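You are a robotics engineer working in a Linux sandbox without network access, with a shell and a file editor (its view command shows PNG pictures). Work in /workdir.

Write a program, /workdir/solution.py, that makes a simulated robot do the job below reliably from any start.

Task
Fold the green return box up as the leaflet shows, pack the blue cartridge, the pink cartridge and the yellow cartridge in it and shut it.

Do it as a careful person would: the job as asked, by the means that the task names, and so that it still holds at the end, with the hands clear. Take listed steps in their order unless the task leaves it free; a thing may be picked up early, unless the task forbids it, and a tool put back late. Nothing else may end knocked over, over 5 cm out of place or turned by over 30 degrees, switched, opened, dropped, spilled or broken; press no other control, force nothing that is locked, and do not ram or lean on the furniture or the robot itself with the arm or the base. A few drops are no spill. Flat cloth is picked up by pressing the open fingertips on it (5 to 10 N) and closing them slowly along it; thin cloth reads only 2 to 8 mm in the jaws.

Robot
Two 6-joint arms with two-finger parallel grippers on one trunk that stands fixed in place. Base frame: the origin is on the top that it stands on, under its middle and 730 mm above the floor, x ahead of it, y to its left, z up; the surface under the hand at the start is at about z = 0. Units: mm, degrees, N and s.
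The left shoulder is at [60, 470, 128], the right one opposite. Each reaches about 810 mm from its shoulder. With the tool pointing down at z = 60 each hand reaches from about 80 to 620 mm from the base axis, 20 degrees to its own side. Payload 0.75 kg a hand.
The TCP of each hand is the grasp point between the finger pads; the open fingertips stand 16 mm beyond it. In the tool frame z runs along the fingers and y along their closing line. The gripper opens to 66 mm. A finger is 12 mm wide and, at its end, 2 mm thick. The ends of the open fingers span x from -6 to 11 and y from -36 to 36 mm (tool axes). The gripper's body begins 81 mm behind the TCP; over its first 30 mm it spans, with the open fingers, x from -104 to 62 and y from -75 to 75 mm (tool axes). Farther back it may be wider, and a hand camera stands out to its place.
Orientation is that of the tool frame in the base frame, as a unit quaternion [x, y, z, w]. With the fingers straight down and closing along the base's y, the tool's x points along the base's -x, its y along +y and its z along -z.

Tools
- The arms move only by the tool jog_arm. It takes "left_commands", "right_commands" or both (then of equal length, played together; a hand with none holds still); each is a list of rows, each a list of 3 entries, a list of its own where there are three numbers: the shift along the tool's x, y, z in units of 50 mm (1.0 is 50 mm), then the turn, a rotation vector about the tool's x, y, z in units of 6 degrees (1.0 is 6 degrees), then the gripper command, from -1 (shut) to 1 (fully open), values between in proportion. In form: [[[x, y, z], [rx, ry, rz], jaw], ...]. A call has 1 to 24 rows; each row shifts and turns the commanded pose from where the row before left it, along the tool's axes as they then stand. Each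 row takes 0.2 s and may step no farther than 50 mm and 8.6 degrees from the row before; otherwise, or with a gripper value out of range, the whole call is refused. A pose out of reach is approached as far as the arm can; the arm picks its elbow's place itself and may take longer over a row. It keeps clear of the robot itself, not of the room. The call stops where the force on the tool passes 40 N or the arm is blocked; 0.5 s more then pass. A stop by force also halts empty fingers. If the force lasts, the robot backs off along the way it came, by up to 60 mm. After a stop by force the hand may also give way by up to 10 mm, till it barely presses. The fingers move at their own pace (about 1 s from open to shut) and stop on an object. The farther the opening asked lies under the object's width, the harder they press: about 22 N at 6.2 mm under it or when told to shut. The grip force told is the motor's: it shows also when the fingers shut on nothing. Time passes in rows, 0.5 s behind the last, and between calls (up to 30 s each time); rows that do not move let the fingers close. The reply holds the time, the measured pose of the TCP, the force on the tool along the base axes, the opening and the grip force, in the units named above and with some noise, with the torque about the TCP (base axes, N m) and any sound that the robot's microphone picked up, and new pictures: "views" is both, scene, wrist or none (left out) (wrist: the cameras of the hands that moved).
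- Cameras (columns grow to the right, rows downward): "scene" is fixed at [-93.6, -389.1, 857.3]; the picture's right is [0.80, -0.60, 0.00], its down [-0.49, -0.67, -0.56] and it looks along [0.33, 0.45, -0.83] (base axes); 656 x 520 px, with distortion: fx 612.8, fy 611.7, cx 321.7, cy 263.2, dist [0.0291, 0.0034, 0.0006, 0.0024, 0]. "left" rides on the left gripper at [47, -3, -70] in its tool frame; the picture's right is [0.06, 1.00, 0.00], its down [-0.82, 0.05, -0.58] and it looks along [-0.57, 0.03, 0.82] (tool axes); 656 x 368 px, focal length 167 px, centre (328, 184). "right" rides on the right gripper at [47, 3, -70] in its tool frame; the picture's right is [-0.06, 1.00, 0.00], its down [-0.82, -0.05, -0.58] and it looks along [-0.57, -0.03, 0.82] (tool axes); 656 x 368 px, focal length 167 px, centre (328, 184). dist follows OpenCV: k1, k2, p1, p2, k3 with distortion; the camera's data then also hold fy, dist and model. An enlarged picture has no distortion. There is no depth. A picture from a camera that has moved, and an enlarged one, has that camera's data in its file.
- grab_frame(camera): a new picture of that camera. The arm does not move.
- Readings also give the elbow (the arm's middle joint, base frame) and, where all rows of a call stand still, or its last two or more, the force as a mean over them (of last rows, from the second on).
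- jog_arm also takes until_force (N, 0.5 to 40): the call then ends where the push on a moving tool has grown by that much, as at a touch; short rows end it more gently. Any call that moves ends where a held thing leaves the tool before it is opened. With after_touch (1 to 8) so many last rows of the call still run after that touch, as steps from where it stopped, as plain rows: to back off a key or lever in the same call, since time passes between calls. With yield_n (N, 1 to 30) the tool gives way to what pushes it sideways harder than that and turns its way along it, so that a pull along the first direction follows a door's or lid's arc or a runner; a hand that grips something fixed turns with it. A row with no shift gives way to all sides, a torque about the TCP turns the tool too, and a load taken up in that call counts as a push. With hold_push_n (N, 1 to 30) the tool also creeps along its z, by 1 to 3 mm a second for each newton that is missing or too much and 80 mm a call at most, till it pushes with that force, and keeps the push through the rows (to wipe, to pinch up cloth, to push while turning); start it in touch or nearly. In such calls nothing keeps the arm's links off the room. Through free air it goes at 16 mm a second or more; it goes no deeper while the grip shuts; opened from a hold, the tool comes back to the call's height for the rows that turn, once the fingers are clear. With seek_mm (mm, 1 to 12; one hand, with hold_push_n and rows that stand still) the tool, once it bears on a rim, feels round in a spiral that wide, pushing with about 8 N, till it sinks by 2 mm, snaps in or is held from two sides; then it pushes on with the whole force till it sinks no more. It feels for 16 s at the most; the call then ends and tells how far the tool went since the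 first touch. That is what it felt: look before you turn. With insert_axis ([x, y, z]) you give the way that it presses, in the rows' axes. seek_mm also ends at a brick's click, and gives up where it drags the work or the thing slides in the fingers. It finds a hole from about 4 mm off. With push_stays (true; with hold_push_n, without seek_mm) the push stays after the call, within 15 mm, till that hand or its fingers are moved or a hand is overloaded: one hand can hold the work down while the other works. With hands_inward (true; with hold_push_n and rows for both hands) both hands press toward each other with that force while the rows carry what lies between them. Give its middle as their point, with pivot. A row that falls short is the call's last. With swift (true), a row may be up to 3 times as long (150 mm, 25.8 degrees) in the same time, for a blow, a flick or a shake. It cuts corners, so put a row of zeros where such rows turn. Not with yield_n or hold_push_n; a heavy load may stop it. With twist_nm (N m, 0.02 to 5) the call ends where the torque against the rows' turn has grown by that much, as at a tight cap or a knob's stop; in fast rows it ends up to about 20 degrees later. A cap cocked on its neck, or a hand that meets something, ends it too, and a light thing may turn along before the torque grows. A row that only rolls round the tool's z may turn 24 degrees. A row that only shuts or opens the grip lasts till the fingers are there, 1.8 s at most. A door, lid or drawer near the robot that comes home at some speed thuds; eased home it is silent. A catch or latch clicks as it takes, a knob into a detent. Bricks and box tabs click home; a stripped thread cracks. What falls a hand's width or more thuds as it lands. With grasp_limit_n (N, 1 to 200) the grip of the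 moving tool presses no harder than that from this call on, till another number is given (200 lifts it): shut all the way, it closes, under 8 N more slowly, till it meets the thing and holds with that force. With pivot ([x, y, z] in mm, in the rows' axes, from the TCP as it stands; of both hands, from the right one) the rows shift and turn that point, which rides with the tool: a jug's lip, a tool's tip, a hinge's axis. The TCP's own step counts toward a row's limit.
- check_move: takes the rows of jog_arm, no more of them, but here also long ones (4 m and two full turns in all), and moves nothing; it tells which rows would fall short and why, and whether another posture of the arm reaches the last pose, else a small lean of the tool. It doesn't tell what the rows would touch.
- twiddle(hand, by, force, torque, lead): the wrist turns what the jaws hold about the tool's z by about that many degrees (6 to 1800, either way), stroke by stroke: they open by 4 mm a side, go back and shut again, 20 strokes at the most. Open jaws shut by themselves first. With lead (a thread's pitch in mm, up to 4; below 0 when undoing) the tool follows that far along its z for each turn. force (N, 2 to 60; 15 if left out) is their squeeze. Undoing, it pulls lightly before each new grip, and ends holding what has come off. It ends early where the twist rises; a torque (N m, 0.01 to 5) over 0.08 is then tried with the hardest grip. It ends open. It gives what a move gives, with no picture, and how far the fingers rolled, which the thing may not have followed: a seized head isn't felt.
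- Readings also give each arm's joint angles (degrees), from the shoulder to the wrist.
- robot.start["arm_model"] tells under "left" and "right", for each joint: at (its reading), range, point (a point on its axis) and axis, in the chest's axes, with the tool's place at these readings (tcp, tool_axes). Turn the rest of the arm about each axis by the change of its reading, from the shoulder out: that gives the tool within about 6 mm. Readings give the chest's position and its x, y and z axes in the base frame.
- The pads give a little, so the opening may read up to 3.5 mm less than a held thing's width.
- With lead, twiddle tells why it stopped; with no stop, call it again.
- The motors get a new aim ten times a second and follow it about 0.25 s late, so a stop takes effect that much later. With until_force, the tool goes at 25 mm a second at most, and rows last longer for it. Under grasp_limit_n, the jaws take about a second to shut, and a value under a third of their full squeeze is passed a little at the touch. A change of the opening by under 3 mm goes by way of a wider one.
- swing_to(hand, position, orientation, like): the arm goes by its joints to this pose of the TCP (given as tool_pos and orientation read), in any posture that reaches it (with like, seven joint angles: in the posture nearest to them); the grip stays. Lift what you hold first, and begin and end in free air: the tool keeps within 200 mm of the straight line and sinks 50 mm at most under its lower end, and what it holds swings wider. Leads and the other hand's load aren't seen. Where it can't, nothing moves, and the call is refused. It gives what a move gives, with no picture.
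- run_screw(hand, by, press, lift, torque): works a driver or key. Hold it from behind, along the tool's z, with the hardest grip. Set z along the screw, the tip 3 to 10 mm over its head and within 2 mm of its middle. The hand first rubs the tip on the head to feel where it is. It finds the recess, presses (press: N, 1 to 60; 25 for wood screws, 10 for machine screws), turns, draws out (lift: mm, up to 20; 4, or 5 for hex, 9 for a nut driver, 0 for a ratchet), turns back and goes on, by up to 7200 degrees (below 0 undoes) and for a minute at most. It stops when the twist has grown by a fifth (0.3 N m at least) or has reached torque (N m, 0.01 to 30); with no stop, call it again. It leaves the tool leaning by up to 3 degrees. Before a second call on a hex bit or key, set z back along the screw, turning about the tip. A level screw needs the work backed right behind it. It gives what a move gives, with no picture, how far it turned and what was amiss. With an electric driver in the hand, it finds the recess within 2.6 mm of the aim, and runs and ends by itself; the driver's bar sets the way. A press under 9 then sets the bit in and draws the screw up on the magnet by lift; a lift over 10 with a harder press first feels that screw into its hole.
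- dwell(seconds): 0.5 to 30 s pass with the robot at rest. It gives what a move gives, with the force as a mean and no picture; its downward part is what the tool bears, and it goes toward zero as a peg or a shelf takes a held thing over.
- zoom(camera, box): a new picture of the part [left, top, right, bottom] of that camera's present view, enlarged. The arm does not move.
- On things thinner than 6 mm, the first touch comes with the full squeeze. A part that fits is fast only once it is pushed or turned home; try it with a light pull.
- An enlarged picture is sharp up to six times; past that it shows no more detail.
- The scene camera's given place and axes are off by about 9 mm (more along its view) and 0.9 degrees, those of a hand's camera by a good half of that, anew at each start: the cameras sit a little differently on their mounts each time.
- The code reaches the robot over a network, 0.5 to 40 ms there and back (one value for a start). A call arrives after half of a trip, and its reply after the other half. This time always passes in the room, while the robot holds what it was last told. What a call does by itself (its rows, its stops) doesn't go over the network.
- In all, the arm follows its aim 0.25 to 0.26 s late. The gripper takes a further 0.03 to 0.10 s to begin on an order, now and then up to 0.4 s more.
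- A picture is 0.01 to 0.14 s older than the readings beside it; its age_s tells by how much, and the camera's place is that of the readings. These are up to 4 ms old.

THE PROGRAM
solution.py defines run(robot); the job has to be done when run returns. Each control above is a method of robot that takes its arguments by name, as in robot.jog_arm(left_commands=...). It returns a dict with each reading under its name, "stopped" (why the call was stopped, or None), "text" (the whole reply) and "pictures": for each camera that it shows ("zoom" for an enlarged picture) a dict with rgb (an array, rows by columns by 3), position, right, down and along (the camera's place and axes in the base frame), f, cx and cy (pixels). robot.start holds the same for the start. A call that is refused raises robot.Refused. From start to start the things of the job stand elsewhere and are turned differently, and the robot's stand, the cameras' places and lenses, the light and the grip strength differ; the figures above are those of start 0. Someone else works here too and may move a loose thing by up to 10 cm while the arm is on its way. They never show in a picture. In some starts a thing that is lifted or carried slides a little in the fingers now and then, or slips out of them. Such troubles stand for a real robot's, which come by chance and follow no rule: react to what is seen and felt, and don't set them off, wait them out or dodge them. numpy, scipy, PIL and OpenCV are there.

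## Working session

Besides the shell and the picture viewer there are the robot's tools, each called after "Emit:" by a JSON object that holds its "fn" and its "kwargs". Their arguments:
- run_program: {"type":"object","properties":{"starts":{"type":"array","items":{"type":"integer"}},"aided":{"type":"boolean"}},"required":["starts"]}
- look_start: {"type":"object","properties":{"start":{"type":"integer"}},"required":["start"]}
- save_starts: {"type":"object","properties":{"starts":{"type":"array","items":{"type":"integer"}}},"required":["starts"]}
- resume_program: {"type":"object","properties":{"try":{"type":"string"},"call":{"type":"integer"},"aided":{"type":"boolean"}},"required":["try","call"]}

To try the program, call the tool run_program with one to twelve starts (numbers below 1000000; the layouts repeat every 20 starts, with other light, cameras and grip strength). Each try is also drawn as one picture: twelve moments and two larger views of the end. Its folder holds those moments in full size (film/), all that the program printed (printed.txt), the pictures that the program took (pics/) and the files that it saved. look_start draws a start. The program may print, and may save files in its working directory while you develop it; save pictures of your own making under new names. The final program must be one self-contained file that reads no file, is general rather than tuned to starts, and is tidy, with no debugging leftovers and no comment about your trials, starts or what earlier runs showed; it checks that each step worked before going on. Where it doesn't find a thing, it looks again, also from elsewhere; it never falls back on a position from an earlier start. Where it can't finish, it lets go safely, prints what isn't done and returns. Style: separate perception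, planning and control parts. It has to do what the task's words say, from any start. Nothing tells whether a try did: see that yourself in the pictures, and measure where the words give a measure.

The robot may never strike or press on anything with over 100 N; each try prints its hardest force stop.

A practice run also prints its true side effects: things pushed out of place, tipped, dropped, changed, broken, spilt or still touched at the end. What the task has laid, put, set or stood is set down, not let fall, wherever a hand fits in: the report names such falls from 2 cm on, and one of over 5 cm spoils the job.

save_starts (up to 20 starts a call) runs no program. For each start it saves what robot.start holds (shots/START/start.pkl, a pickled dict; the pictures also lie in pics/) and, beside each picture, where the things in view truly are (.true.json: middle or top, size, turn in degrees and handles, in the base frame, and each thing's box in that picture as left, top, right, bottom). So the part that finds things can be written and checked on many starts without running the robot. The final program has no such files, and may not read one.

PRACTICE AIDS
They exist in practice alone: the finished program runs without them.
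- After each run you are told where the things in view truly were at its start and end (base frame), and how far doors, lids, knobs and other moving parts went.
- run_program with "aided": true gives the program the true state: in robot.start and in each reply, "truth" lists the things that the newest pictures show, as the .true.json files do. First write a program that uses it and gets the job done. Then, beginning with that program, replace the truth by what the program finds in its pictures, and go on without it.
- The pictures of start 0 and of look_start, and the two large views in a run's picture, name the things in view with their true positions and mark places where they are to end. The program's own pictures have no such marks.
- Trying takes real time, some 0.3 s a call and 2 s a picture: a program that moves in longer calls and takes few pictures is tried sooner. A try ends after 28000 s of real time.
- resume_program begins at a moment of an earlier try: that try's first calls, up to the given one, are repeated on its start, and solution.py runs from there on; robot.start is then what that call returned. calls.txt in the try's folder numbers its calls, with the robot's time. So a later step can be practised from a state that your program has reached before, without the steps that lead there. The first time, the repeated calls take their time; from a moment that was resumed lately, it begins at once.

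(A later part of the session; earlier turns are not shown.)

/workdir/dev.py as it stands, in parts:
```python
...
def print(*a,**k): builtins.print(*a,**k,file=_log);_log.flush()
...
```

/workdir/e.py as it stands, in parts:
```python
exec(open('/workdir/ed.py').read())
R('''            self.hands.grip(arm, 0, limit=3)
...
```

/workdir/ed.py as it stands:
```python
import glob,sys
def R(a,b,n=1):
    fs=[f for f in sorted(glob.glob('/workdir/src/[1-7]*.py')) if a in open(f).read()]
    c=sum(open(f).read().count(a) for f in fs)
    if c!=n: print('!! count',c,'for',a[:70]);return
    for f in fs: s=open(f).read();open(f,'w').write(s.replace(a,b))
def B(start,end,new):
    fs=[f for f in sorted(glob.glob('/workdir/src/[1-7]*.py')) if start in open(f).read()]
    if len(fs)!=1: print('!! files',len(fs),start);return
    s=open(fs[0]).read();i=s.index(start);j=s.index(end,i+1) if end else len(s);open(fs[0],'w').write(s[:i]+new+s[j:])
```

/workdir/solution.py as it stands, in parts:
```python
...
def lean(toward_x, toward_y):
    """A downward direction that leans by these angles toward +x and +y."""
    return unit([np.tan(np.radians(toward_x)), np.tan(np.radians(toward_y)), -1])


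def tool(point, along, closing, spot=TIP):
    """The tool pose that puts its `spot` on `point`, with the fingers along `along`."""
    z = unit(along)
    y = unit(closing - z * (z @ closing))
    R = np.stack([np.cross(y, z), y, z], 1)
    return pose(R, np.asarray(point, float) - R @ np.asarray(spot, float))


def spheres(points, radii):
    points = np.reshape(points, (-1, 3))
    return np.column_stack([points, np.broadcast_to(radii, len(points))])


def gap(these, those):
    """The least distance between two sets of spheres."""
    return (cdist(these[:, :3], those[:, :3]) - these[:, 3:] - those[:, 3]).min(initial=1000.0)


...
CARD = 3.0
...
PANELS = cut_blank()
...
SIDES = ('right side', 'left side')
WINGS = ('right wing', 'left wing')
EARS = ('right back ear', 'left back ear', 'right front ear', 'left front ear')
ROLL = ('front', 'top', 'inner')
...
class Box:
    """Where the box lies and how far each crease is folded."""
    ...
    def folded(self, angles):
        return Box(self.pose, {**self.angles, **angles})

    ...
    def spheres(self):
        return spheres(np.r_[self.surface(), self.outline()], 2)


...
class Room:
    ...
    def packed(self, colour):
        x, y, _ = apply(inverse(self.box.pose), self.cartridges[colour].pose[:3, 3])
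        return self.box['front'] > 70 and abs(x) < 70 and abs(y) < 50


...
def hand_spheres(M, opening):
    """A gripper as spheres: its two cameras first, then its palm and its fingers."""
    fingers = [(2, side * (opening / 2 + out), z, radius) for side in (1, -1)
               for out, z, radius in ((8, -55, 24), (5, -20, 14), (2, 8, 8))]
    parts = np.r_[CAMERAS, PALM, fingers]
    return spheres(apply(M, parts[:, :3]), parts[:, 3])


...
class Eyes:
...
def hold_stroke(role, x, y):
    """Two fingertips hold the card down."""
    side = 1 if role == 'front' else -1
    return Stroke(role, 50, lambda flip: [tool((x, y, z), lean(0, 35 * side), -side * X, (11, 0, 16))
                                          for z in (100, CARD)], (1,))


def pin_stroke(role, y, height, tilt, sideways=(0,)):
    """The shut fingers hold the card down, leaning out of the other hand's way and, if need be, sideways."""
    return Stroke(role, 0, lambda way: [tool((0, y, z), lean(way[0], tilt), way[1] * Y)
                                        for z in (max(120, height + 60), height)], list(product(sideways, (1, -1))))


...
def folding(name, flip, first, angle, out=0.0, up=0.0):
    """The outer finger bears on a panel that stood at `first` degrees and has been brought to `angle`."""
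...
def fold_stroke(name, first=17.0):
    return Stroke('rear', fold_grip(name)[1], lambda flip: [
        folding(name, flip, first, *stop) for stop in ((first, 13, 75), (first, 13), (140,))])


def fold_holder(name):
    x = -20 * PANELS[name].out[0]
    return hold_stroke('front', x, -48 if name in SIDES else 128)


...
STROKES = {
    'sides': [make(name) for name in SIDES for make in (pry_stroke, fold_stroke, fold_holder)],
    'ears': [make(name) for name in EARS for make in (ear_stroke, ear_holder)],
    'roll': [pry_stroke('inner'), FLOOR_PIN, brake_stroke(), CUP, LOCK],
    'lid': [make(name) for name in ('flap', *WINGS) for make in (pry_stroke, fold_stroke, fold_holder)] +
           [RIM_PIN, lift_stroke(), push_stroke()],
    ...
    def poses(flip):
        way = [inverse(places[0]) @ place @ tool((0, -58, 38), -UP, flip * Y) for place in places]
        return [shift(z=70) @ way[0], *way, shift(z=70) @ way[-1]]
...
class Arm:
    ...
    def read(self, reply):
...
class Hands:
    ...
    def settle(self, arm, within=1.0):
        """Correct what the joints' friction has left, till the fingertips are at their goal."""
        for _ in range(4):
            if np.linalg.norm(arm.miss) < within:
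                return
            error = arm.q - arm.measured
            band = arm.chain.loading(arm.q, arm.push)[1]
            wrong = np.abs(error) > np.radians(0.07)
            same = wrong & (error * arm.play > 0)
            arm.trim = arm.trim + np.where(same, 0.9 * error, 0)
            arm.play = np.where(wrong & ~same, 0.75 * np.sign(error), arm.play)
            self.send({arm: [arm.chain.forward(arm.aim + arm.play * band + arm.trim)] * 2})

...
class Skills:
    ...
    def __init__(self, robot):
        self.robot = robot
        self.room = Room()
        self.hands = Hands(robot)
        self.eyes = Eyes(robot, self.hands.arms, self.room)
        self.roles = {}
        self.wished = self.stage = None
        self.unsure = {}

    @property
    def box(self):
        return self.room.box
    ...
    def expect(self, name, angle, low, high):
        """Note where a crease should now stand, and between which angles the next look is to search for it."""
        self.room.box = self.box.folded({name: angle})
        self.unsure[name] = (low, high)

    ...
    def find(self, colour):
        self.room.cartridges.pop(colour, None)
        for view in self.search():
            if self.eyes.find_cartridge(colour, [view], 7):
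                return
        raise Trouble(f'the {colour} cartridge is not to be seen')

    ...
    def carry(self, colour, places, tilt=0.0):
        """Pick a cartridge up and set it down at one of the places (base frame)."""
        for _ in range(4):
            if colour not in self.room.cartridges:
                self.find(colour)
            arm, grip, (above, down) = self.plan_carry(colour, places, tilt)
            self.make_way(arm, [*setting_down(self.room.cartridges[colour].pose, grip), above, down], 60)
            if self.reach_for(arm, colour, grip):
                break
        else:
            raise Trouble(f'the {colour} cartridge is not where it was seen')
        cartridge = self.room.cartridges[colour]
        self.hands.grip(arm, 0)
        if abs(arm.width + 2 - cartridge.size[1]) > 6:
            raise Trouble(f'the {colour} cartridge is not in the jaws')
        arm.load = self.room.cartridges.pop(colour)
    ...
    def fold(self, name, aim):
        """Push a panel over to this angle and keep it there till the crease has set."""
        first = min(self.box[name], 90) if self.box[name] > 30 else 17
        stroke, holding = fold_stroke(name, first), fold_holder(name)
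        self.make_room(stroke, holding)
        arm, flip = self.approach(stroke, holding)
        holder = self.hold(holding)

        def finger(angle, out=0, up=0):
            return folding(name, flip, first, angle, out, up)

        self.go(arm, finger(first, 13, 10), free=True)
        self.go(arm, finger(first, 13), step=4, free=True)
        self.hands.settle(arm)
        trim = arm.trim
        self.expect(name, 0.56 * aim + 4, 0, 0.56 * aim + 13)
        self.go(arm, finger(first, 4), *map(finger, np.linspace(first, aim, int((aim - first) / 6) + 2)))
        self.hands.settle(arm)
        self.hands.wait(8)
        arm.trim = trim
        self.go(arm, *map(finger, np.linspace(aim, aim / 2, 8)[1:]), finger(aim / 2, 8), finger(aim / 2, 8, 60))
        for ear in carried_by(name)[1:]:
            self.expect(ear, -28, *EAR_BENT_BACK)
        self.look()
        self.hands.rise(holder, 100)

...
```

View /workdir/v/a.png

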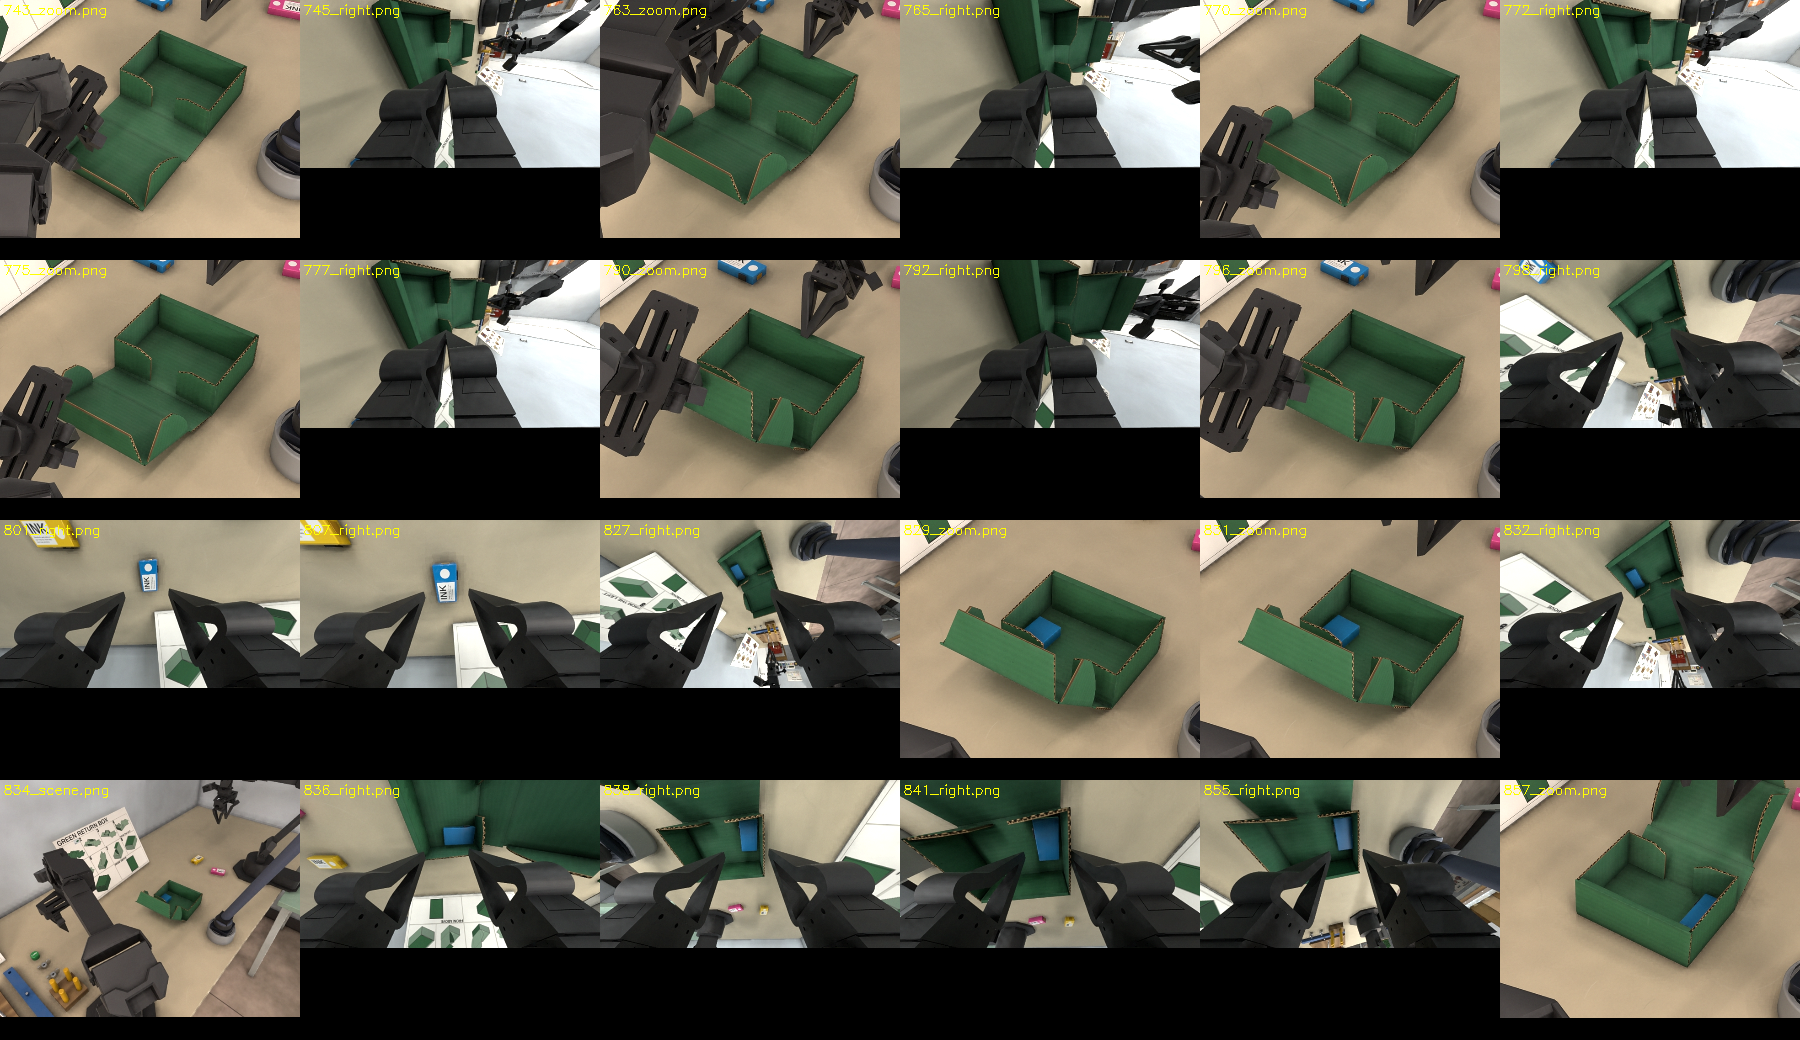

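View /workdir/v/b.png

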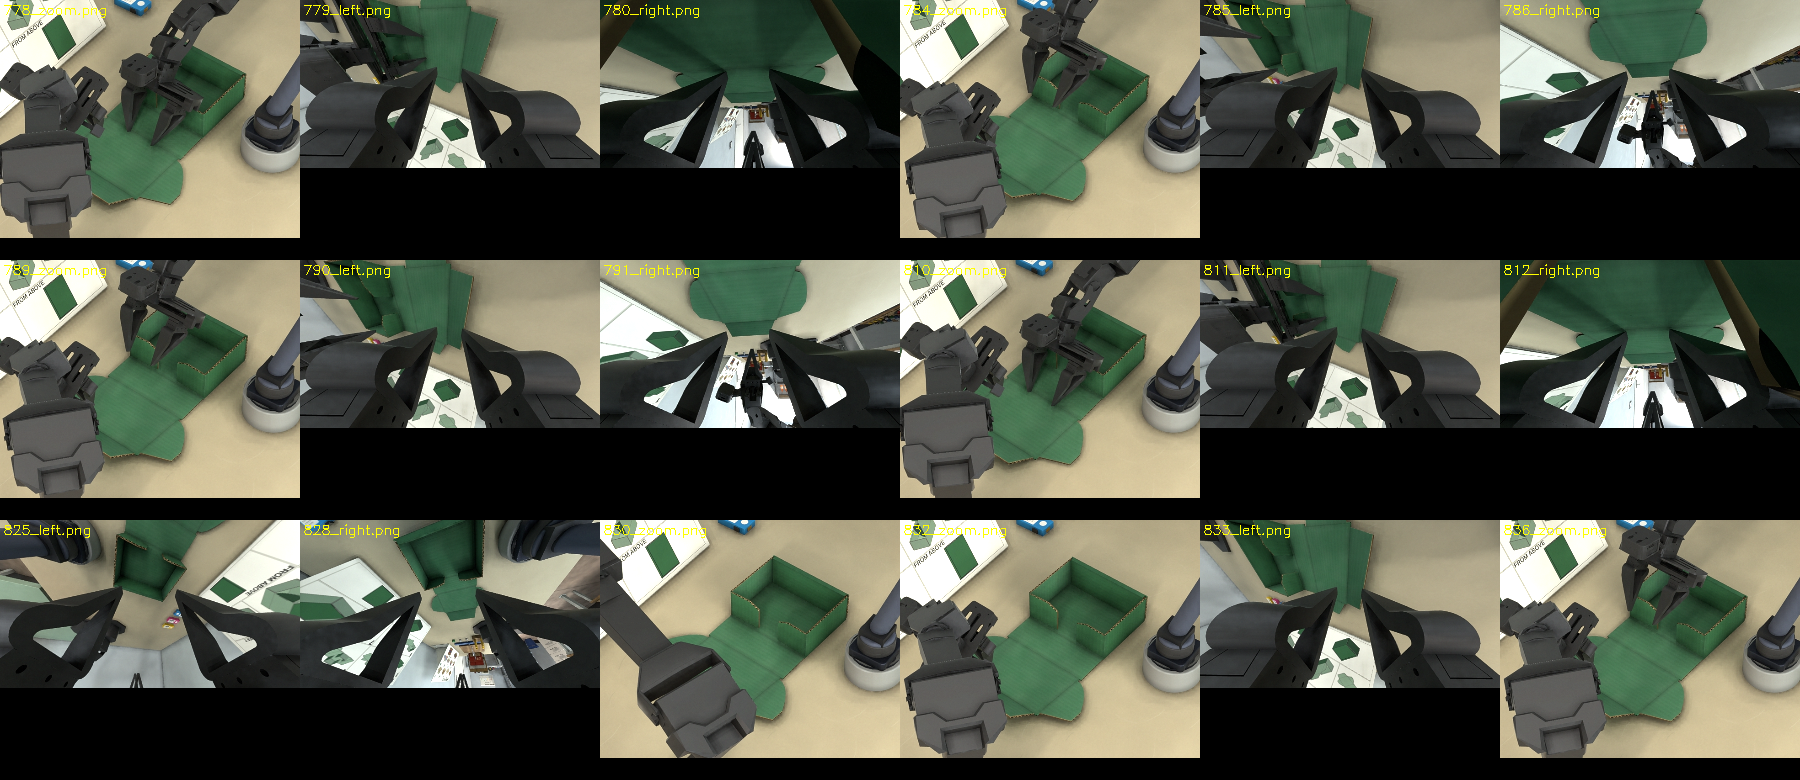

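View /workdir/v/c.png

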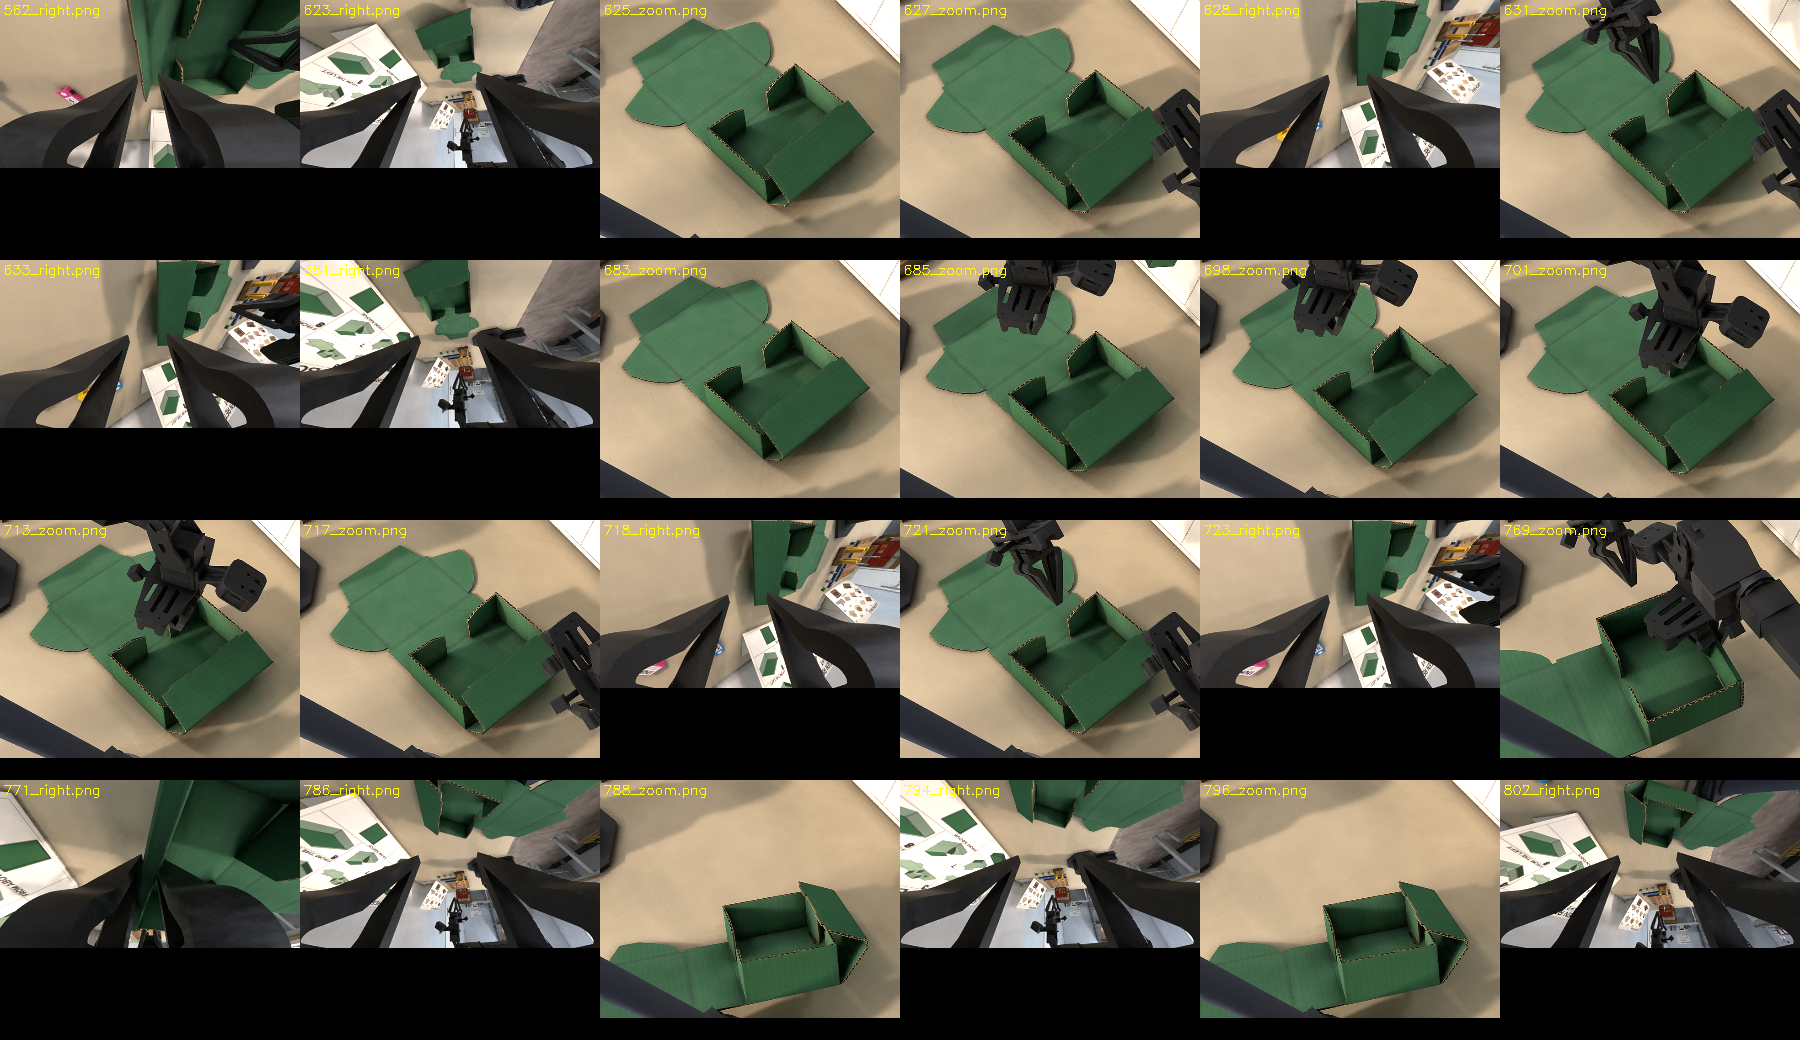

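```bash
cd /workdir && python - <<'E'
exec(open('/workdir/ed.py').read())
R('''                self.find(colour)
            arm, grip, (above, down) = self.plan_carry''','''                self.find(colour)
            if self.room.packed(colour):
                return
            arm, grip, (above, down) = self.plan_carry''')
R('''        """Pick a cartridge up and set it down at one of the places (base frame)."""''','''        """Pick a cartridge up, unless it lies in the box, and set it down at one of the places (base frame)."""''')
R('''def fold_holder(name):
    x = -20 * PANELS[name].out[0]
    return hold_stroke('front', x, -48 if name in SIDES else 128)
''','''def fold_holder(name, again=False):
    """When the flap is folded again, the hold is farther out on the lid, so as to keep it flat."""
    x = -20 * PANELS[name].out[0]
    return hold_stroke('front', x, -48 if name in SIDES else 148 if again and name == 'flap' else 128)
''')
R('''fold_stroke(name, first), fold_holder(name)
''','''fold_stroke(name, first), fold_holder(name, name in self.tried)
''')
R('''        trim = arm.trim
        self.expect(name, 0.56 * aim + 4,''','''        trim = arm.trim
        self.tried.add(name)
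        self.expect(name, 0.56 * aim + 4,''')
R('''        self.unsure = {}

    @property''','''        self.unsure = {}
        self.tried = set()

    @property''')
E
./build final; grep -n "def packed" -A7 solution.py; grep -n "def hold_stroke" -A6 solution.py; awk 'length>120' solution.py | wc -l; python - <<'E'
from solution import *
for again in (False,True):
    h=fold_holder('flap',again)
    print(again,[[round(float(min(gap(hand_spheres(h.poses(f)[1],h.opening),hand_spheres(folding('flap',g,17,a),30)) for a in (90,120,134))),1) for g in (1,-1)] for f in h.flips],h.flips)
E
diff solution_085.py solution.py | grep -c '^[<>]'
```

```text
301:    def packed(self, colour):
302-        x, y, _ = apply(inverse(self.box.pose), self.cartridges[colour].pose[:3, 3])
303-        return self.box['front'] > 70 and abs(x) < 70 and abs(y) < 50
304-
305-
306-CAMERAS = np.array([(50, 0, -75, 20), (-80, 0, -122, 34), (-45, 0, -125, 25)], float)
307-PALM = np.array([(0, 58, -92, 30), (0, -58, -92, 30), (0, 0, -95, 34), (0, 0, -145, 40), (0, 0, -200, 48)], float)
308-
881:def hold_stroke(role, x, y):
882-    """Two fingertips hold the card down."""
883-    side = 1 if role == 'front' else -1
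884-    return Stroke(role, 50, lambda flip: [tool((x, y, z), lean(0, 35 * side), -side * X, (11, 0, 16))
885-                                          for z in (100, CARD)], (1,))
886-
887-
0
False [[3.1, 3.1]] (1,)
True [[-16.4, -16.4]] (1,)
13
```

```bash
cd /workdir && python - <<'E'
from solution import *
box=Box(np.eye(4)).folded(dict.fromkeys((*ROLL,*SIDES,*EARS),90))
S=box.spheres();S=S[S[:,2]>25]
def rep(tag,M,o):
    H=hand_spheres(M,o)
    print(tag,[round(float(gap(H,hand_spheres(folding('flap',1,17,a),30))),1) for a in (90,105,120)],'box',round(float(gap(H,S)),1))
for y in (128,136,142,148):
    for t in (35,42,48):
        rep(f'hold {y} {t}',tool((0,y,CARD),lean(0,t),-X,(11,0,16)),50)
for y in (142,150):
    for t in (35,45):
        rep(f'pin {y} {t}',pin_stroke('front',y,CARD,t).poses((0,1))[1],0)
E
```

```text
hold 128 35 [26.8, 17.8, 9.5] box 7.1
hold 128 42 [46.8, 37.8, 29.4] box 0.8
hold 128 48 [63.8, 54.7, 46.2] box -6.6
hold 136 35 [18.8, 9.8, 1.5] box 4.0
hold 136 42 [38.8, 29.8, 21.4] box 3.1
hold 136 48 [55.8, 46.7, 38.2] box -6.3
hold 142 35 [12.8, 3.8, -4.4] box 3.2
hold 142 42 [32.8, 23.8, 15.4] box 1.3
hold 142 48 [49.8, 40.7, 32.2] box -4.5
hold 148 35 [6.8, -2.2, -10.4] box 3.8
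hold 148 42 [26.8, 17.8, 9.4] box 0.5
hold 148 48 [43.8, 34.7, 26.2] box -1.7
pin 142 35 [35.4, 27.0, 18.0] box 3.7
pin 142 45 [56.3, 47.7, 38.7] box 0.3
pin 150 35 [28.2, 19.9, 11.0] box -1.6
pin 150 45 [49.0, 40.5, 31.5] box 1.0
```

```bash
cd /workdir && python - <<'E'
exec(open('/workdir/ed.py').read())
R('''def hold_stroke(role, x, y):''','''def hold_stroke(role, x, y, tilt=35):''')
R('''lean(0, 35 * side), -side * X''','''lean(0, tilt * side), -side * X''')
R('''    x = -20 * PANELS[name].out[0]
    return hold_stroke('front', x, -48 if name in SIDES else 148 if again and name == 'flap' else 128)
''','''    if again and name == 'flap':
        return hold_stroke('front', 0, 148, 42)
    return hold_stroke('front', -20 * PANELS[name].out[0], -48 if name in SIDES else 128)
''')
E
./build final; diff solution_085.py solution.py; python -c "
from solution import *
print(fold_holder('flap',True).poses(1)[1][:3,3], fold_holder(WINGS[0],True).poses(1)[1][:3,3], len(STROKES['lid']))"; cp solution.py solution_086.py
```

```text
881c881
< def hold_stroke(role, x, y):
---
> def hold_stroke(role, x, y, tilt=35):
884c884
<     return Stroke(role, 50, lambda flip: [tool((x, y, z), lean(0, 35 * side), -side * X, (11, 0, 16))
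---
>     return Stroke(role, 50, lambda flip: [tool((x, y, z), lean(0, tilt * side), -side * X, (11, 0, 16))
917,919c917,921
< def fold_holder(name):
<     x = -20 * PANELS[name].out[0]
<     return hold_stroke('front', x, -48 if name in SIDES else 128)
---
> def fold_holder(name, again=False):
>     """When the flap is folded again, the hold is farther out on the lid, so as to keep it flat."""
>     if again and name == 'flap':
>         return hold_stroke('front', 0, 148, 42)
>     return hold_stroke('front', -20 * PANELS[name].out[0], -48 if name in SIDES else 128)
1509a1512
>         self.tried = set()
1765c1768
<         """Pick a cartridge up and set it down at one of the places (base frame)."""
---
>         """Pick a cartridge up, unless it lies in the box, and set it down at one of the places (base frame)."""
1768a1772,1773
>             if self.room.packed(colour):
>                 return
1856c1861
<         stroke, holding = fold_stroke(name, first), fold_holder(name)
---
>         stroke, holding = fold_stroke(name, first), fold_holder(name, name in self.tried)
1867a1873
>         self.tried.add(name)
[  0.         145.46850338  22.25075388] [-20.         127.83344951  22.41577351] 12
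```

Emit:
{"fn": "run_program", "kwargs": {"starts": [163,174,169,161,164,165,171,177,178,179], "aided": false}}

```text
start 163: the program ran to its end; ended at 1469 s after 955 calls; force stops 0; side effects: none; picture: runs/086_start163/film.png
truly, at the start (base frame, mm): green return box middle [143.0, 134.0, 2.0], turned -21.0 degrees; blue cartridge middle [234.0, -64.0, 8.0], turned -19.0 degrees; green return box inside top [144.0, 136.0, 3.0], turned -21.0 degrees; pink cartridge middle [347.0, 15.0, 8.0], turned 167.0 degrees; yellow cartridge middle [217.0, -208.0, 8.0], turned 134.0 degrees; green return box right back ear middle [278.0, 177.0, 2.0], turned to 0.0 degrees (shut 90.0, open 0.0); green return box right side middle [247.0, 95.0, 2.0], turned to -0.0 degrees (shut 90.0, open 0.0); green return box right lid wing middle [298.0, 267.0, 2.0], turned to 0.0 degrees (shut 90.0, open 0.0); leaflet middle [514.0, 120.0, 133.0], turned -90.0 degrees; green return box right front ear middle [216.0, 13.0, 2.0], turned to -0.0 degrees (shut 90.0, open 0.0); green return box back wall middle [175.0, 219.0, 2.0], turned to -0.0 degrees (shut 90.0, open 0.0); green return box lid middle [205.0, 299.0, 2.0], turned to -0.0 degrees (shut 90.0, open 0.0); green return box inner wall middle [88.0, -11.0, 2.0], turned to -0.0 degrees (shut 90.0, open 0.0); green return box wall top middle [100.0, 19.0, 2.0], turned to -0.0 degrees (shut 90.0, open 0.0); green return box lid flap middle [234.0, 374.0, 2.0], turned to -0.0 degrees (shut 90.0, open 0.0); green return box front wall middle [111.0, 49.0, 2.0], turned to -0.0 degrees (shut 90.0, open 0.0)
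truly, at the end (base frame, mm): green return box middle [207.0, -60.0, 2.0], turned 1.0 degrees; green return box inside top [207.0, -59.0, 3.0], turned 1.0 degrees; guide post middle [169.0, 591.0, 43.0], turned 90.0 degrees; wing nut middle [235.0, 615.0, 12.0], turned -90.0 degrees; guide post middle [169.0, 639.0, 43.0], turned 90.0 degrees; bale marker middle [350.0, 615.0, 9.0], turned -90.0 degrees; green return box wall top middle [208.0, -119.0, 60.0], turned to 88.9 degrees (shut 90.0, open 0.0); green return box front wall middle [208.0, -122.0, 31.0], turned to 89.5 degrees (shut 90.0, open 0.0); green return box inner wall middle [208.0, -115.0, 31.0], turned to 90.4 degrees (shut 90.0, open 0.0); green return box lid flap middle [208.0, -111.0, 29.0], turned to 84.8 degrees (shut 90.0, open 0.0); green return box lid middle [207.0, -53.0, 57.0], turned to 95.0 degrees (shut 90.0, open 0.0); green return box right side middle [289.0, -59.0, 31.0], turned to 89.8 degrees (shut 90.0, open 0.0); green return box right lid wing middle [283.0, -54.0, 36.0], turned to 92.6 degrees (shut 90.0, open 0.0); leaflet middle [514.0, 120.0, 133.0], turned -90.0 degrees; green return box left side middle [126.0, -62.0, 31.0], turned to 89.8 degrees (shut 90.0, open 0.0); green return box left lid wing middle [130.0, -57.0, 36.0], turned to 90.9 degrees (shut 90.0, open 0.0)
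truly, parts that move: green return box right back ear turns from 90 (shut) to 0 (open) degrees: 0 at the start, -40 to 161.3 on the way, 89.7 at the end; green return box right side turns from 90 (shut) to 0 (open) degrees: -0 at the start, -0 to 149.9 on the way, 89.8 at the end; green return box right lid wing turns from 90 (shut) to 0 (open) degrees: 0 at the start, 0 to 156.7 on the way, 92.6 at the end; green return box right front ear turns from 90 (shut) to 0 (open) degrees: -0 at the start, -40 to 147.1 on the way, 89.6 at the end; green return box back wall turns from 90 (shut) to 0 (open) degrees: -0 at the start, -0.9 to 90.5 on the way, 88 at the end; green return box lid turns from 90 (shut) to 0 (open) degrees: -0 at the start, -0.2 to 95.3 on the way, 95 at the end; green return box inner wall turns from 90 (shut) to 0 (open) degrees: -0 at the start, -0 to 109.2 on the way, 90.4 at the end; green return box wall top turns from 90 (shut) to 0 (open) degrees: -0 at the start, -0.3 to 96.8 on the way, 88.9 at the end
The box is folded, packed and shut.

start 174: the program ran to its end; ended at 1401 s after 934 calls; force stops 0; side effects: none; picture: runs/086_start174/film.png
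truly, at the start (base frame, mm): green return box middle [228.0, 49.0, 2.0], turned 32.0 degrees; blue cartridge middle [240.0, -210.0, 8.0], turned 145.0 degrees; green return box inside top [227.0, 51.0, 3.0], turned 32.0 degrees; pink cartridge middle [201.0, -347.0, 8.0], turned 20.0 degrees; yellow cartridge middle [339.0, -371.0, 8.0], turned 88.0 degrees; green return box front wall middle [275.0, -28.0, 2.0], turned to -0.0 degrees (shut 90.0, open 0.0); green return box wall top middle [293.0, -55.0, 2.0], turned to -0.0 degrees (shut 90.0, open 0.0); green return box inner wall middle [309.0, -82.0, 2.0], turned to -0.0 degrees (shut 90.0, open 0.0); green return box right front ear middle [368.0, 33.0, 2.0], turned to -0.0 degrees (shut 90.0, open 0.0); green return box right side middle [322.0, 108.0, 2.0], turned to -0.0 degrees (shut 90.0, open 0.0); green return box left front ear middle [180.0, -83.0, 2.0], turned to -0.0 degrees (shut 90.0, open 0.0); green return box left side middle [134.0, -9.0, 2.0], turned to -0.0 degrees (shut 90.0, open 0.0); green return box back wall middle [180.0, 126.0, 2.0], turned to -0.0 degrees (shut 90.0, open 0.0); green return box right back ear middle [275.0, 182.0, 2.0], turned to 0.0 degrees (shut 90.0, open 0.0); green return box left back ear middle [87.0, 65.0, 2.0], turned to 0.0 degrees (shut 90.0, open 0.0); green return box lid middle [135.0, 199.0, 2.0], turned to -0.0 degrees (shut 90.0, open 0.0)
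truly, at the end (base frame, mm): green return box middle [233.0, -66.0, 2.0], turned 6.0 degrees; green return box inside top [233.0, -65.0, 3.0], turned 6.0 degrees; guide post middle [269.0, 491.0, 43.0], turned 90.0 degrees; guide post middle [221.0, 491.0, 43.0], turned 90.0 degrees; guide post middle [269.0, 539.0, 43.0], turned 90.0 degrees; guide post middle [221.0, 539.0, 43.0], turned 90.0 degrees; wing nut middle [335.0, 515.0, 12.0], turned -90.0 degrees; wing nut middle [390.0, 515.0, 12.0], turned -90.0 degrees; bale marker middle [450.0, 515.0, 9.0], turned -90.0 degrees; green return box wall top middle [239.0, -125.0, 59.0], turned to 92.4 degrees (shut 90.0, open 0.0); green return box front wall middle [239.0, -128.0, 31.0], turned to 89.5 degrees (shut 90.0, open 0.0); green return box inner wall middle [238.0, -121.0, 31.0], turned to 86.9 degrees (shut 90.0, open 0.0); green return box lid flap middle [238.0, -116.0, 32.0], turned to 86.4 degrees (shut 90.0, open 0.0); green return box lid middle [232.0, -59.0, 58.0], turned to 93.5 degrees (shut 90.0, open 0.0); green return box left lid wing middle [157.0, -69.0, 37.0], turned to 93.7 degrees (shut 90.0, open 0.0); green return box left side middle [152.0, -75.0, 31.0], turned to 90.0 degrees (shut 90.0, open 0.0)
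truly, parts that move: green return box front wall turns from 90 (shut) to 0 (open) degrees: -0 at the start, -0.9 to 90.5 on the way, 89.5 at the end; green return box wall top turns from 90 (shut) to 0 (open) degrees: -0 at the start, -0.6 to 97 on the way, 92.4 at the end; green return box inner wall turns from 90 (shut) to 0 (open) degrees: -0 at the start, -0 to 101.8 on the way, 86.9 at the end; green return box right front ear turns from 90 (shut) to 0 (open) degrees: -0 at the start, -49.3 to 147 on the way, 89.6 at the end; green return box right side turns from 90 (shut) to 0 (open) degrees: -0 at the start, -0 to 152.4 on the way, 89.9 at the end; green return box left front ear turns from 90 (shut) to 0 (open) degrees: -0 at the start, -30.3 to 147.5 on the way, 89.6 at the end; green return box left side turns from 90 (shut) to 0 (open) degrees: -0 at the start, -0 to 147.6 on the way, 90 at the end; green return box back wall turns from 90 (shut) to 0 (open) degrees: -0 at the start, -0.9 to 90.5 on the way, 88 at the end
The box is folded, packed and shut.

start 169: the program ran to its end; ended at 1446 s after 907 calls; force stops 0; side effects: none; picture: runs/086_start169/film.png
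truly, at the start (base frame, mm): green return box middle [288.0, 145.0, 2.0], turned -12.0 degrees; blue cartridge middle [138.0, -47.0, 8.0], turned 5.0 degrees; green return box inside top [288.0, 147.0, 3.0], turned -12.0 degrees; pink cartridge middle [329.0, -310.0, 8.0], turned -168.0 degrees; yellow cartridge middle [185.0, -206.0, 8.0], turned 171.0 degrees; green return box right side middle [396.0, 122.0, 2.0], turned to -0.0 degrees (shut 90.0, open 0.0); green return box right back ear middle [414.0, 208.0, 2.0], turned to 0.0 degrees (shut 90.0, open 0.0); leaflet middle [566.0, 114.0, 133.0], turned -102.0 degrees; green return box back wall middle [307.0, 234.0, 2.0], turned to -0.0 degrees (shut 90.0, open 0.0); green return box right front ear middle [378.0, 37.0, 2.0], turned to -0.0 degrees (shut 90.0, open 0.0); green return box right lid wing middle [421.0, 300.0, 2.0], turned to 0.0 degrees (shut 90.0, open 0.0); green return box front wall middle [269.0, 57.0, 2.0], turned to -0.0 degrees (shut 90.0, open 0.0); green return box lid middle [324.0, 318.0, 2.0], turned to -0.0 degrees (shut 90.0, open 0.0); green return box wall top middle [262.0, 25.0, 2.0], turned to -0.0 degrees (shut 90.0, open 0.0); green return box left side middle [179.0, 168.0, 2.0], turned to -0.0 degrees (shut 90.0, open 0.0); green return box left back ear middle [198.0, 254.0, 2.0], turned to 0.0 degrees (shut 90.0, open 0.0)
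truly, at the end (base frame, mm): green return box middle [221.0, -61.0, 2.0], turned 2.0 degrees; blue cartridge middle [175.0, -59.0, 11.0], turned 91.0 degrees; green return box inside top [221.0, -59.0, 3.0], turned 2.0 degrees; guide post middle [269.0, 541.0, 43.0], turned 90.0 degrees; guide post middle [221.0, 541.0, 43.0], turned 90.0 degrees; guide post middle [269.0, 589.0, 43.0], turned 90.0 degrees; guide post middle [221.0, 589.0, 43.0], turned 90.0 degrees; wing nut middle [335.0, 565.0, 12.0], turned -90.0 degrees; wing nut middle [390.0, 565.0, 12.0], turned -90.0 degrees; bale marker middle [450.0, 565.0, 9.0], turned -90.0 degrees; green return box wall top middle [223.0, -119.0, 60.0], turned to 90.3 degrees (shut 90.0, open 0.0); green return box front wall middle [223.0, -122.0, 31.0], turned to 89.5 degrees (shut 90.0, open 0.0); green return box inner wall middle [222.0, -115.0, 31.0], turned to 89.0 degrees (shut 90.0, open 0.0); green return box lid flap middle [222.0, -111.0, 33.0], turned to 86.9 degrees (shut 90.0, open 0.0); green return box left front ear middle [170.0, -120.0, 31.0], turned to 89.6 degrees (shut 90.0, open 0.0); green return box lid middle [221.0, -54.0, 59.0], turned to 93.0 degrees (shut 90.0, open 0.0)
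truly, parts that move: green return box right side turns from 90 (shut) to 0 (open) degrees: -0 at the start, -0 to 157 on the way, 90.6 at the end; green return box right back ear turns from 90 (shut) to 0 (open) degrees: 0 at the start, -64.7 to 159.5 on the way, 90.7 at the end; green return box back wall turns from 90 (shut) to 0 (open) degrees: -0 at the start, -0.7 to 90.5 on the way, 87.9 at the end; green return box right front ear turns from 90 (shut) to 0 (open) degrees: -0 at the start, -64.8 to 148.2 on the way, 89.6 at the end; green return box right lid wing turns from 90 (shut) to 0 (open) degrees: 0 at the start, 0 to 162 on the way, 93 at the end; green return box front wall turns from 90 (shut) to 0 (open) degrees: -0 at the start, -0.2 to 90.5 on the way, 89.5 at the end; green return box lid turns from 90 (shut) to 0 (open) degrees: -0 at the start, -0.2 to 94.8 on the way, 93 at the end; green return box wall top turns from 90 (shut) to 0 (open) degrees: -0 at the start, -0.4 to 97.1 on the way, 90.3 at the end
The box is folded, packed and shut.

start 161: the program ran to its end; ended at 1512 s after 944 calls; force stops 0; side effects: none; picture: runs/086_start161/film.png
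truly, at the start (base frame, mm): green return box middle [263.0, 135.0, 2.0], turned 17.0 degrees; blue cartridge middle [178.0, -237.0, 8.0], turned 156.0 degrees; green return box inside top [263.0, 136.0, 3.0], turned 17.0 degrees; pink cartridge middle [350.0, -104.0, 8.0], turned 66.0 degrees; yellow cartridge middle [184.0, -110.0, 8.0], turned -118.0 degrees; green return box right side middle [369.0, 168.0, 2.0], turned to -0.0 degrees (shut 90.0, open 0.0); green return box right front ear middle [395.0, 84.0, 2.0], turned to -0.0 degrees (shut 90.0, open 0.0); green return box front wall middle [290.0, 48.0, 2.0], turned to -0.0 degrees (shut 90.0, open 0.0); green return box wall top middle [300.0, 17.0, 2.0], turned to -0.0 degrees (shut 90.0, open 0.0); green return box inner wall middle [309.0, -13.0, 2.0], turned to -0.0 degrees (shut 90.0, open 0.0); green return box right back ear middle [343.0, 251.0, 2.0], turned to 0.0 degrees (shut 90.0, open 0.0); green return box back wall middle [236.0, 221.0, 2.0], turned to -0.0 degrees (shut 90.0, open 0.0); green return box left side middle [158.0, 102.0, 2.0], turned to -0.0 degrees (shut 90.0, open 0.0); green return box left front ear middle [184.0, 18.0, 2.0], turned to -0.0 degrees (shut 90.0, open 0.0); green return box left back ear middle [132.0, 185.0, 2.0], turned to 0.0 degrees (shut 90.0, open 0.0); leaflet middle [605.0, 168.0, 133.0], turned -93.0 degrees
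truly, at the end (base frame, mm): green return box middle [216.0, -29.0, 2.0], turned 4.0 degrees; blue cartridge middle [166.0, -25.0, 11.0], turned -87.0 degrees; green return box inside top [215.0, -27.0, 3.0], turned 4.0 degrees; guide post middle [269.0, 591.0, 43.0], turned 90.0 degrees; guide post middle [221.0, 591.0, 43.0], turned 90.0 degrees; guide post middle [269.0, 639.0, 43.0], turned 90.0 degrees; guide post middle [221.0, 639.0, 43.0], turned 90.0 degrees; wing nut middle [335.0, 615.0, 12.0], turned -90.0 degrees; wing nut middle [390.0, 615.0, 12.0], turned -90.0 degrees; bale marker middle [450.0, 615.0, 9.0], turned -90.0 degrees; green return box wall top middle [219.0, -87.0, 60.0], turned to 89.6 degrees (shut 90.0, open 0.0); green return box front wall middle [220.0, -91.0, 31.0], turned to 89.5 degrees (shut 90.0, open 0.0); green return box left front ear middle [167.0, -91.0, 31.0], turned to 89.6 degrees (shut 90.0, open 0.0); green return box lid flap middle [219.0, -79.0, 33.0], turned to 86.7 degrees (shut 90.0, open 0.0); green return box lid middle [215.0, -22.0, 58.0], turned to 93.2 degrees (shut 90.0, open 0.0); green return box back wall middle [211.0, 34.0, 31.0], turned to 88.0 degrees (shut 90.0, open 0.0)
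truly, parts that move: green return box right side turns from 90 (shut) to 0 (open) degrees: -0 at the start, -0 to 153.4 on the way, 89.9 at the end; green return box right front ear turns from 90 (shut) to 0 (open) degrees: -0 at the start, -53.2 to 146.4 on the way, 89.6 at the end; green return box front wall turns from 90 (shut) to 0 (open) degrees: -0 at the start, -0.2 to 90.6 on the way, 89.5 at the end; green return box wall top turns from 90 (shut) to 0 (open) degrees: -0 at the start, -0.8 to 97.1 on the way, 89.6 at the end; green return box inner wall turns from 90 (shut) to 0 (open) degrees: -0 at the start, -0 to 109.2 on the way, 89.7 at the end; green return box right back ear turns from 90 (shut) to 0 (open) degrees: 0 at the start, -53.1 to 160.8 on the way, 90.9 at the end; green return box back wall turns from 90 (shut) to 0 (open) degrees: -0 at the start, -0.7 to 90.5 on the way, 88 at the end; green return box left side turns from 90 (shut) to 0 (open) degrees: -0 at the start, -0 to 149.2 on the way, 90 at the end
The box is folded, packed and shut.

start 164: the program ran to its end; ended at 1457 s after 951 calls; force stops 0; side effects: none; picture: runs/086_start164/film.png
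truly, at the start (base frame, mm): green return box middle [269.0, 260.0, 2.0], turned -24.0 degrees; blue cartridge middle [314.0, -15.0, 8.0], turned 104.0 degrees; green return box inside top [270.0, 261.0, 3.0], turned -24.0 degrees; pink cartridge middle [138.0, 5.0, 8.0], turned -15.0 degrees; yellow cartridge middle [293.0, -169.0, 8.0], turned 165.0 degrees; green return box inner wall middle [205.0, 119.0, 2.0], turned to -0.0 degrees (shut 90.0, open 0.0); green return box right front ear middle [333.0, 134.0, 2.0], turned to -0.0 degrees (shut 90.0, open 0.0); green return box wall top middle [218.0, 148.0, 2.0], turned to -0.0 degrees (shut 90.0, open 0.0); green return box front wall middle [231.0, 177.0, 2.0], turned to -0.0 degrees (shut 90.0, open 0.0); green return box right side middle [370.0, 214.0, 2.0], turned to -0.0 degrees (shut 90.0, open 0.0); green return box back wall middle [307.0, 343.0, 2.0], turned to -0.0 degrees (shut 90.0, open 0.0); green return box left front ear middle [132.0, 226.0, 2.0], turned to -0.0 degrees (shut 90.0, open 0.0); green return box right back ear middle [406.0, 294.0, 2.0], turned to 0.0 degrees (shut 90.0, open 0.0); green return box left back ear middle [205.0, 385.0, 2.0], turned to 0.0 degrees (shut 90.0, open 0.0); green return box left side middle [168.0, 306.0, 2.0], turned to -0.0 degrees (shut 90.0, open 0.0); green return box lid middle [342.0, 420.0, 2.0], turned to -0.0 degrees (shut 90.0, open 0.0)
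truly, at the end (base frame, mm): green return box middle [201.0, -75.0, 2.0], turned -3.0 degrees; green return box inside top [201.0, -73.0, 3.0], turned -3.0 degrees; green return box wall top middle [198.0, -133.0, 59.0], turned to 91.1 degrees (shut 90.0, open 0.0); guide post middle [269.0, 691.0, 43.0], turned 90.0 degrees; guide post middle [221.0, 691.0, 43.0], turned 90.0 degrees; green return box front wall middle [198.0, -137.0, 31.0], turned to 89.5 degrees (shut 90.0, open 0.0); green return box inner wall middle [198.0, -129.0, 31.0], turned to 88.2 degrees (shut 90.0, open 0.0); green return box lid flap middle [198.0, -125.0, 31.0], turned to 86.0 degrees (shut 90.0, open 0.0); green return box left front ear middle [146.0, -130.0, 31.0], turned to 89.6 degrees (shut 90.0, open 0.0); guide post middle [269.0, 739.0, 43.0], turned 90.0 degrees; guide post middle [221.0, 739.0, 43.0], turned 90.0 degrees; wing nut middle [335.0, 715.0, 12.0], turned -90.0 degrees; green return box right side middle [283.0, -80.0, 31.0], turned to 89.9 degrees (shut 90.0, open 0.0); green return box lid middle [202.0, -68.0, 58.0], turned to 93.8 degrees (shut 90.0, open 0.0); leaflet middle [588.0, 192.0, 133.0], turned -92.0 degrees; bale marker middle [450.0, 715.0, 9.0], turned -90.0 degrees
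truly, parts that move: green return box inner wall turns from 90 (shut) to 0 (open) degrees: -0 at the start, -0 to 109.9 on the way, 88.2 at the end; green return box right front ear turns from 90 (shut) to 0 (open) degrees: -0 at the start, -66.7 to 146.2 on the way, 89.6 at the end; green return box wall top turns from 90 (shut) to 0 (open) degrees: -0 at the start, -0.5 to 97 on the way, 91.1 at the end; green return box front wall turns from 90 (shut) to 0 (open) degrees: -0 at the start, -0.2 to 90.5 on the way, 89.5 at the end; green return box right side turns from 90 (shut) to 0 (open) degrees: -0 at the start, -0 to 157.6 on the way, 89.9 at the end; green return box back wall turns from 90 (shut) to 0 (open) degrees: -0 at the start, -0.8 to 90.5 on the way, 88 at the end; green return box left front ear turns from 90 (shut) to 0 (open) degrees: -0 at the start, -43.4 to 146.7 on the way, 89.6 at the end; green return box right back ear turns from 90 (shut) to 0 (open) degrees: 0 at the start, -66.6 to 160.6 on the way, 90.5 at the end
The box is folded, packed and shut.

start 165: the program ran to its end; ended at 1427 s after 923 calls; force stops 0; side effects: none; picture: runs/086_start165/film.png
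truly, at the start (base frame, mm): green return box middle [170.0, 244.0, 2.0], turned -27.0 degrees; blue cartridge middle [109.0, -15.0, 8.0], turned 76.0 degrees; green return box inside top [171.0, 245.0, 3.0], turned -27.0 degrees; pink cartridge middle [340.0, 45.0, 8.0], turned -50.0 degrees; yellow cartridge middle [393.0, -133.0, 8.0], turned 39.0 degrees; green return box right lid wing middle [338.0, 360.0, 2.0], turned to 0.0 degrees (shut 90.0, open 0.0); green return box lid middle [249.0, 401.0, 2.0], turned to -0.0 degrees (shut 90.0, open 0.0); green return box lid flap middle [285.0, 473.0, 2.0], turned to -0.0 degrees (shut 90.0, open 0.0); green return box right back ear middle [308.0, 272.0, 2.0], turned to 0.0 degrees (shut 90.0, open 0.0); green return box back wall middle [211.0, 325.0, 2.0], turned to -0.0 degrees (shut 90.0, open 0.0); leaflet middle [617.0, 240.0, 133.0], turned -90.0 degrees; green return box right side middle [269.0, 194.0, 2.0], turned to -0.0 degrees (shut 90.0, open 0.0); green return box left lid wing middle [163.0, 448.0, 2.0], turned to 0.0 degrees (shut 90.0, open 0.0); green return box left back ear middle [111.0, 371.0, 2.0], turned to 0.0 degrees (shut 90.0, open 0.0); guide post middle [269.0, 691.0, 43.0], turned 90.0 degrees; green return box right front ear middle [229.0, 116.0, 2.0], turned to -0.0 degrees (shut 90.0, open 0.0)
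truly, at the end (base frame, mm): green return box middle [217.0, -57.0, 2.0], turned 0.0 degrees; blue cartridge middle [168.0, -51.0, 11.0], turned -90.0 degrees; green return box inside top [217.0, -55.0, 3.0], turned 0.0 degrees; guide post middle [269.0, 691.0, 43.0], turned 90.0 degrees; guide post middle [221.0, 691.0, 43.0], turned 90.0 degrees; green return box wall top middle [217.0, -116.0, 59.0], turned to 93.8 degrees (shut 90.0, open 0.0); green return box front wall middle [217.0, -119.0, 31.0], turned to 89.5 degrees (shut 90.0, open 0.0); green return box inner wall middle [217.0, -112.0, 30.0], turned to 85.5 degrees (shut 90.0, open 0.0); green return box lid flap middle [217.0, -107.0, 35.0], turned to 87.8 degrees (shut 90.0, open 0.0); green return box left front ear middle [165.0, -116.0, 31.0], turned to 89.6 degrees (shut 90.0, open 0.0); guide post middle [269.0, 739.0, 43.0], turned 90.0 degrees; guide post middle [221.0, 739.0, 43.0], turned 90.0 degrees; wing nut middle [335.0, 715.0, 12.0], turned -90.0 degrees; wing nut middle [390.0, 715.0, 12.0], turned -90.0 degrees; green return box lid middle [217.0, -50.0, 60.0], turned to 92.0 degrees (shut 90.0, open 0.0); green return box right side middle [298.0, -57.0, 31.0], turned to 89.8 degrees (shut 90.0, open 0.0)
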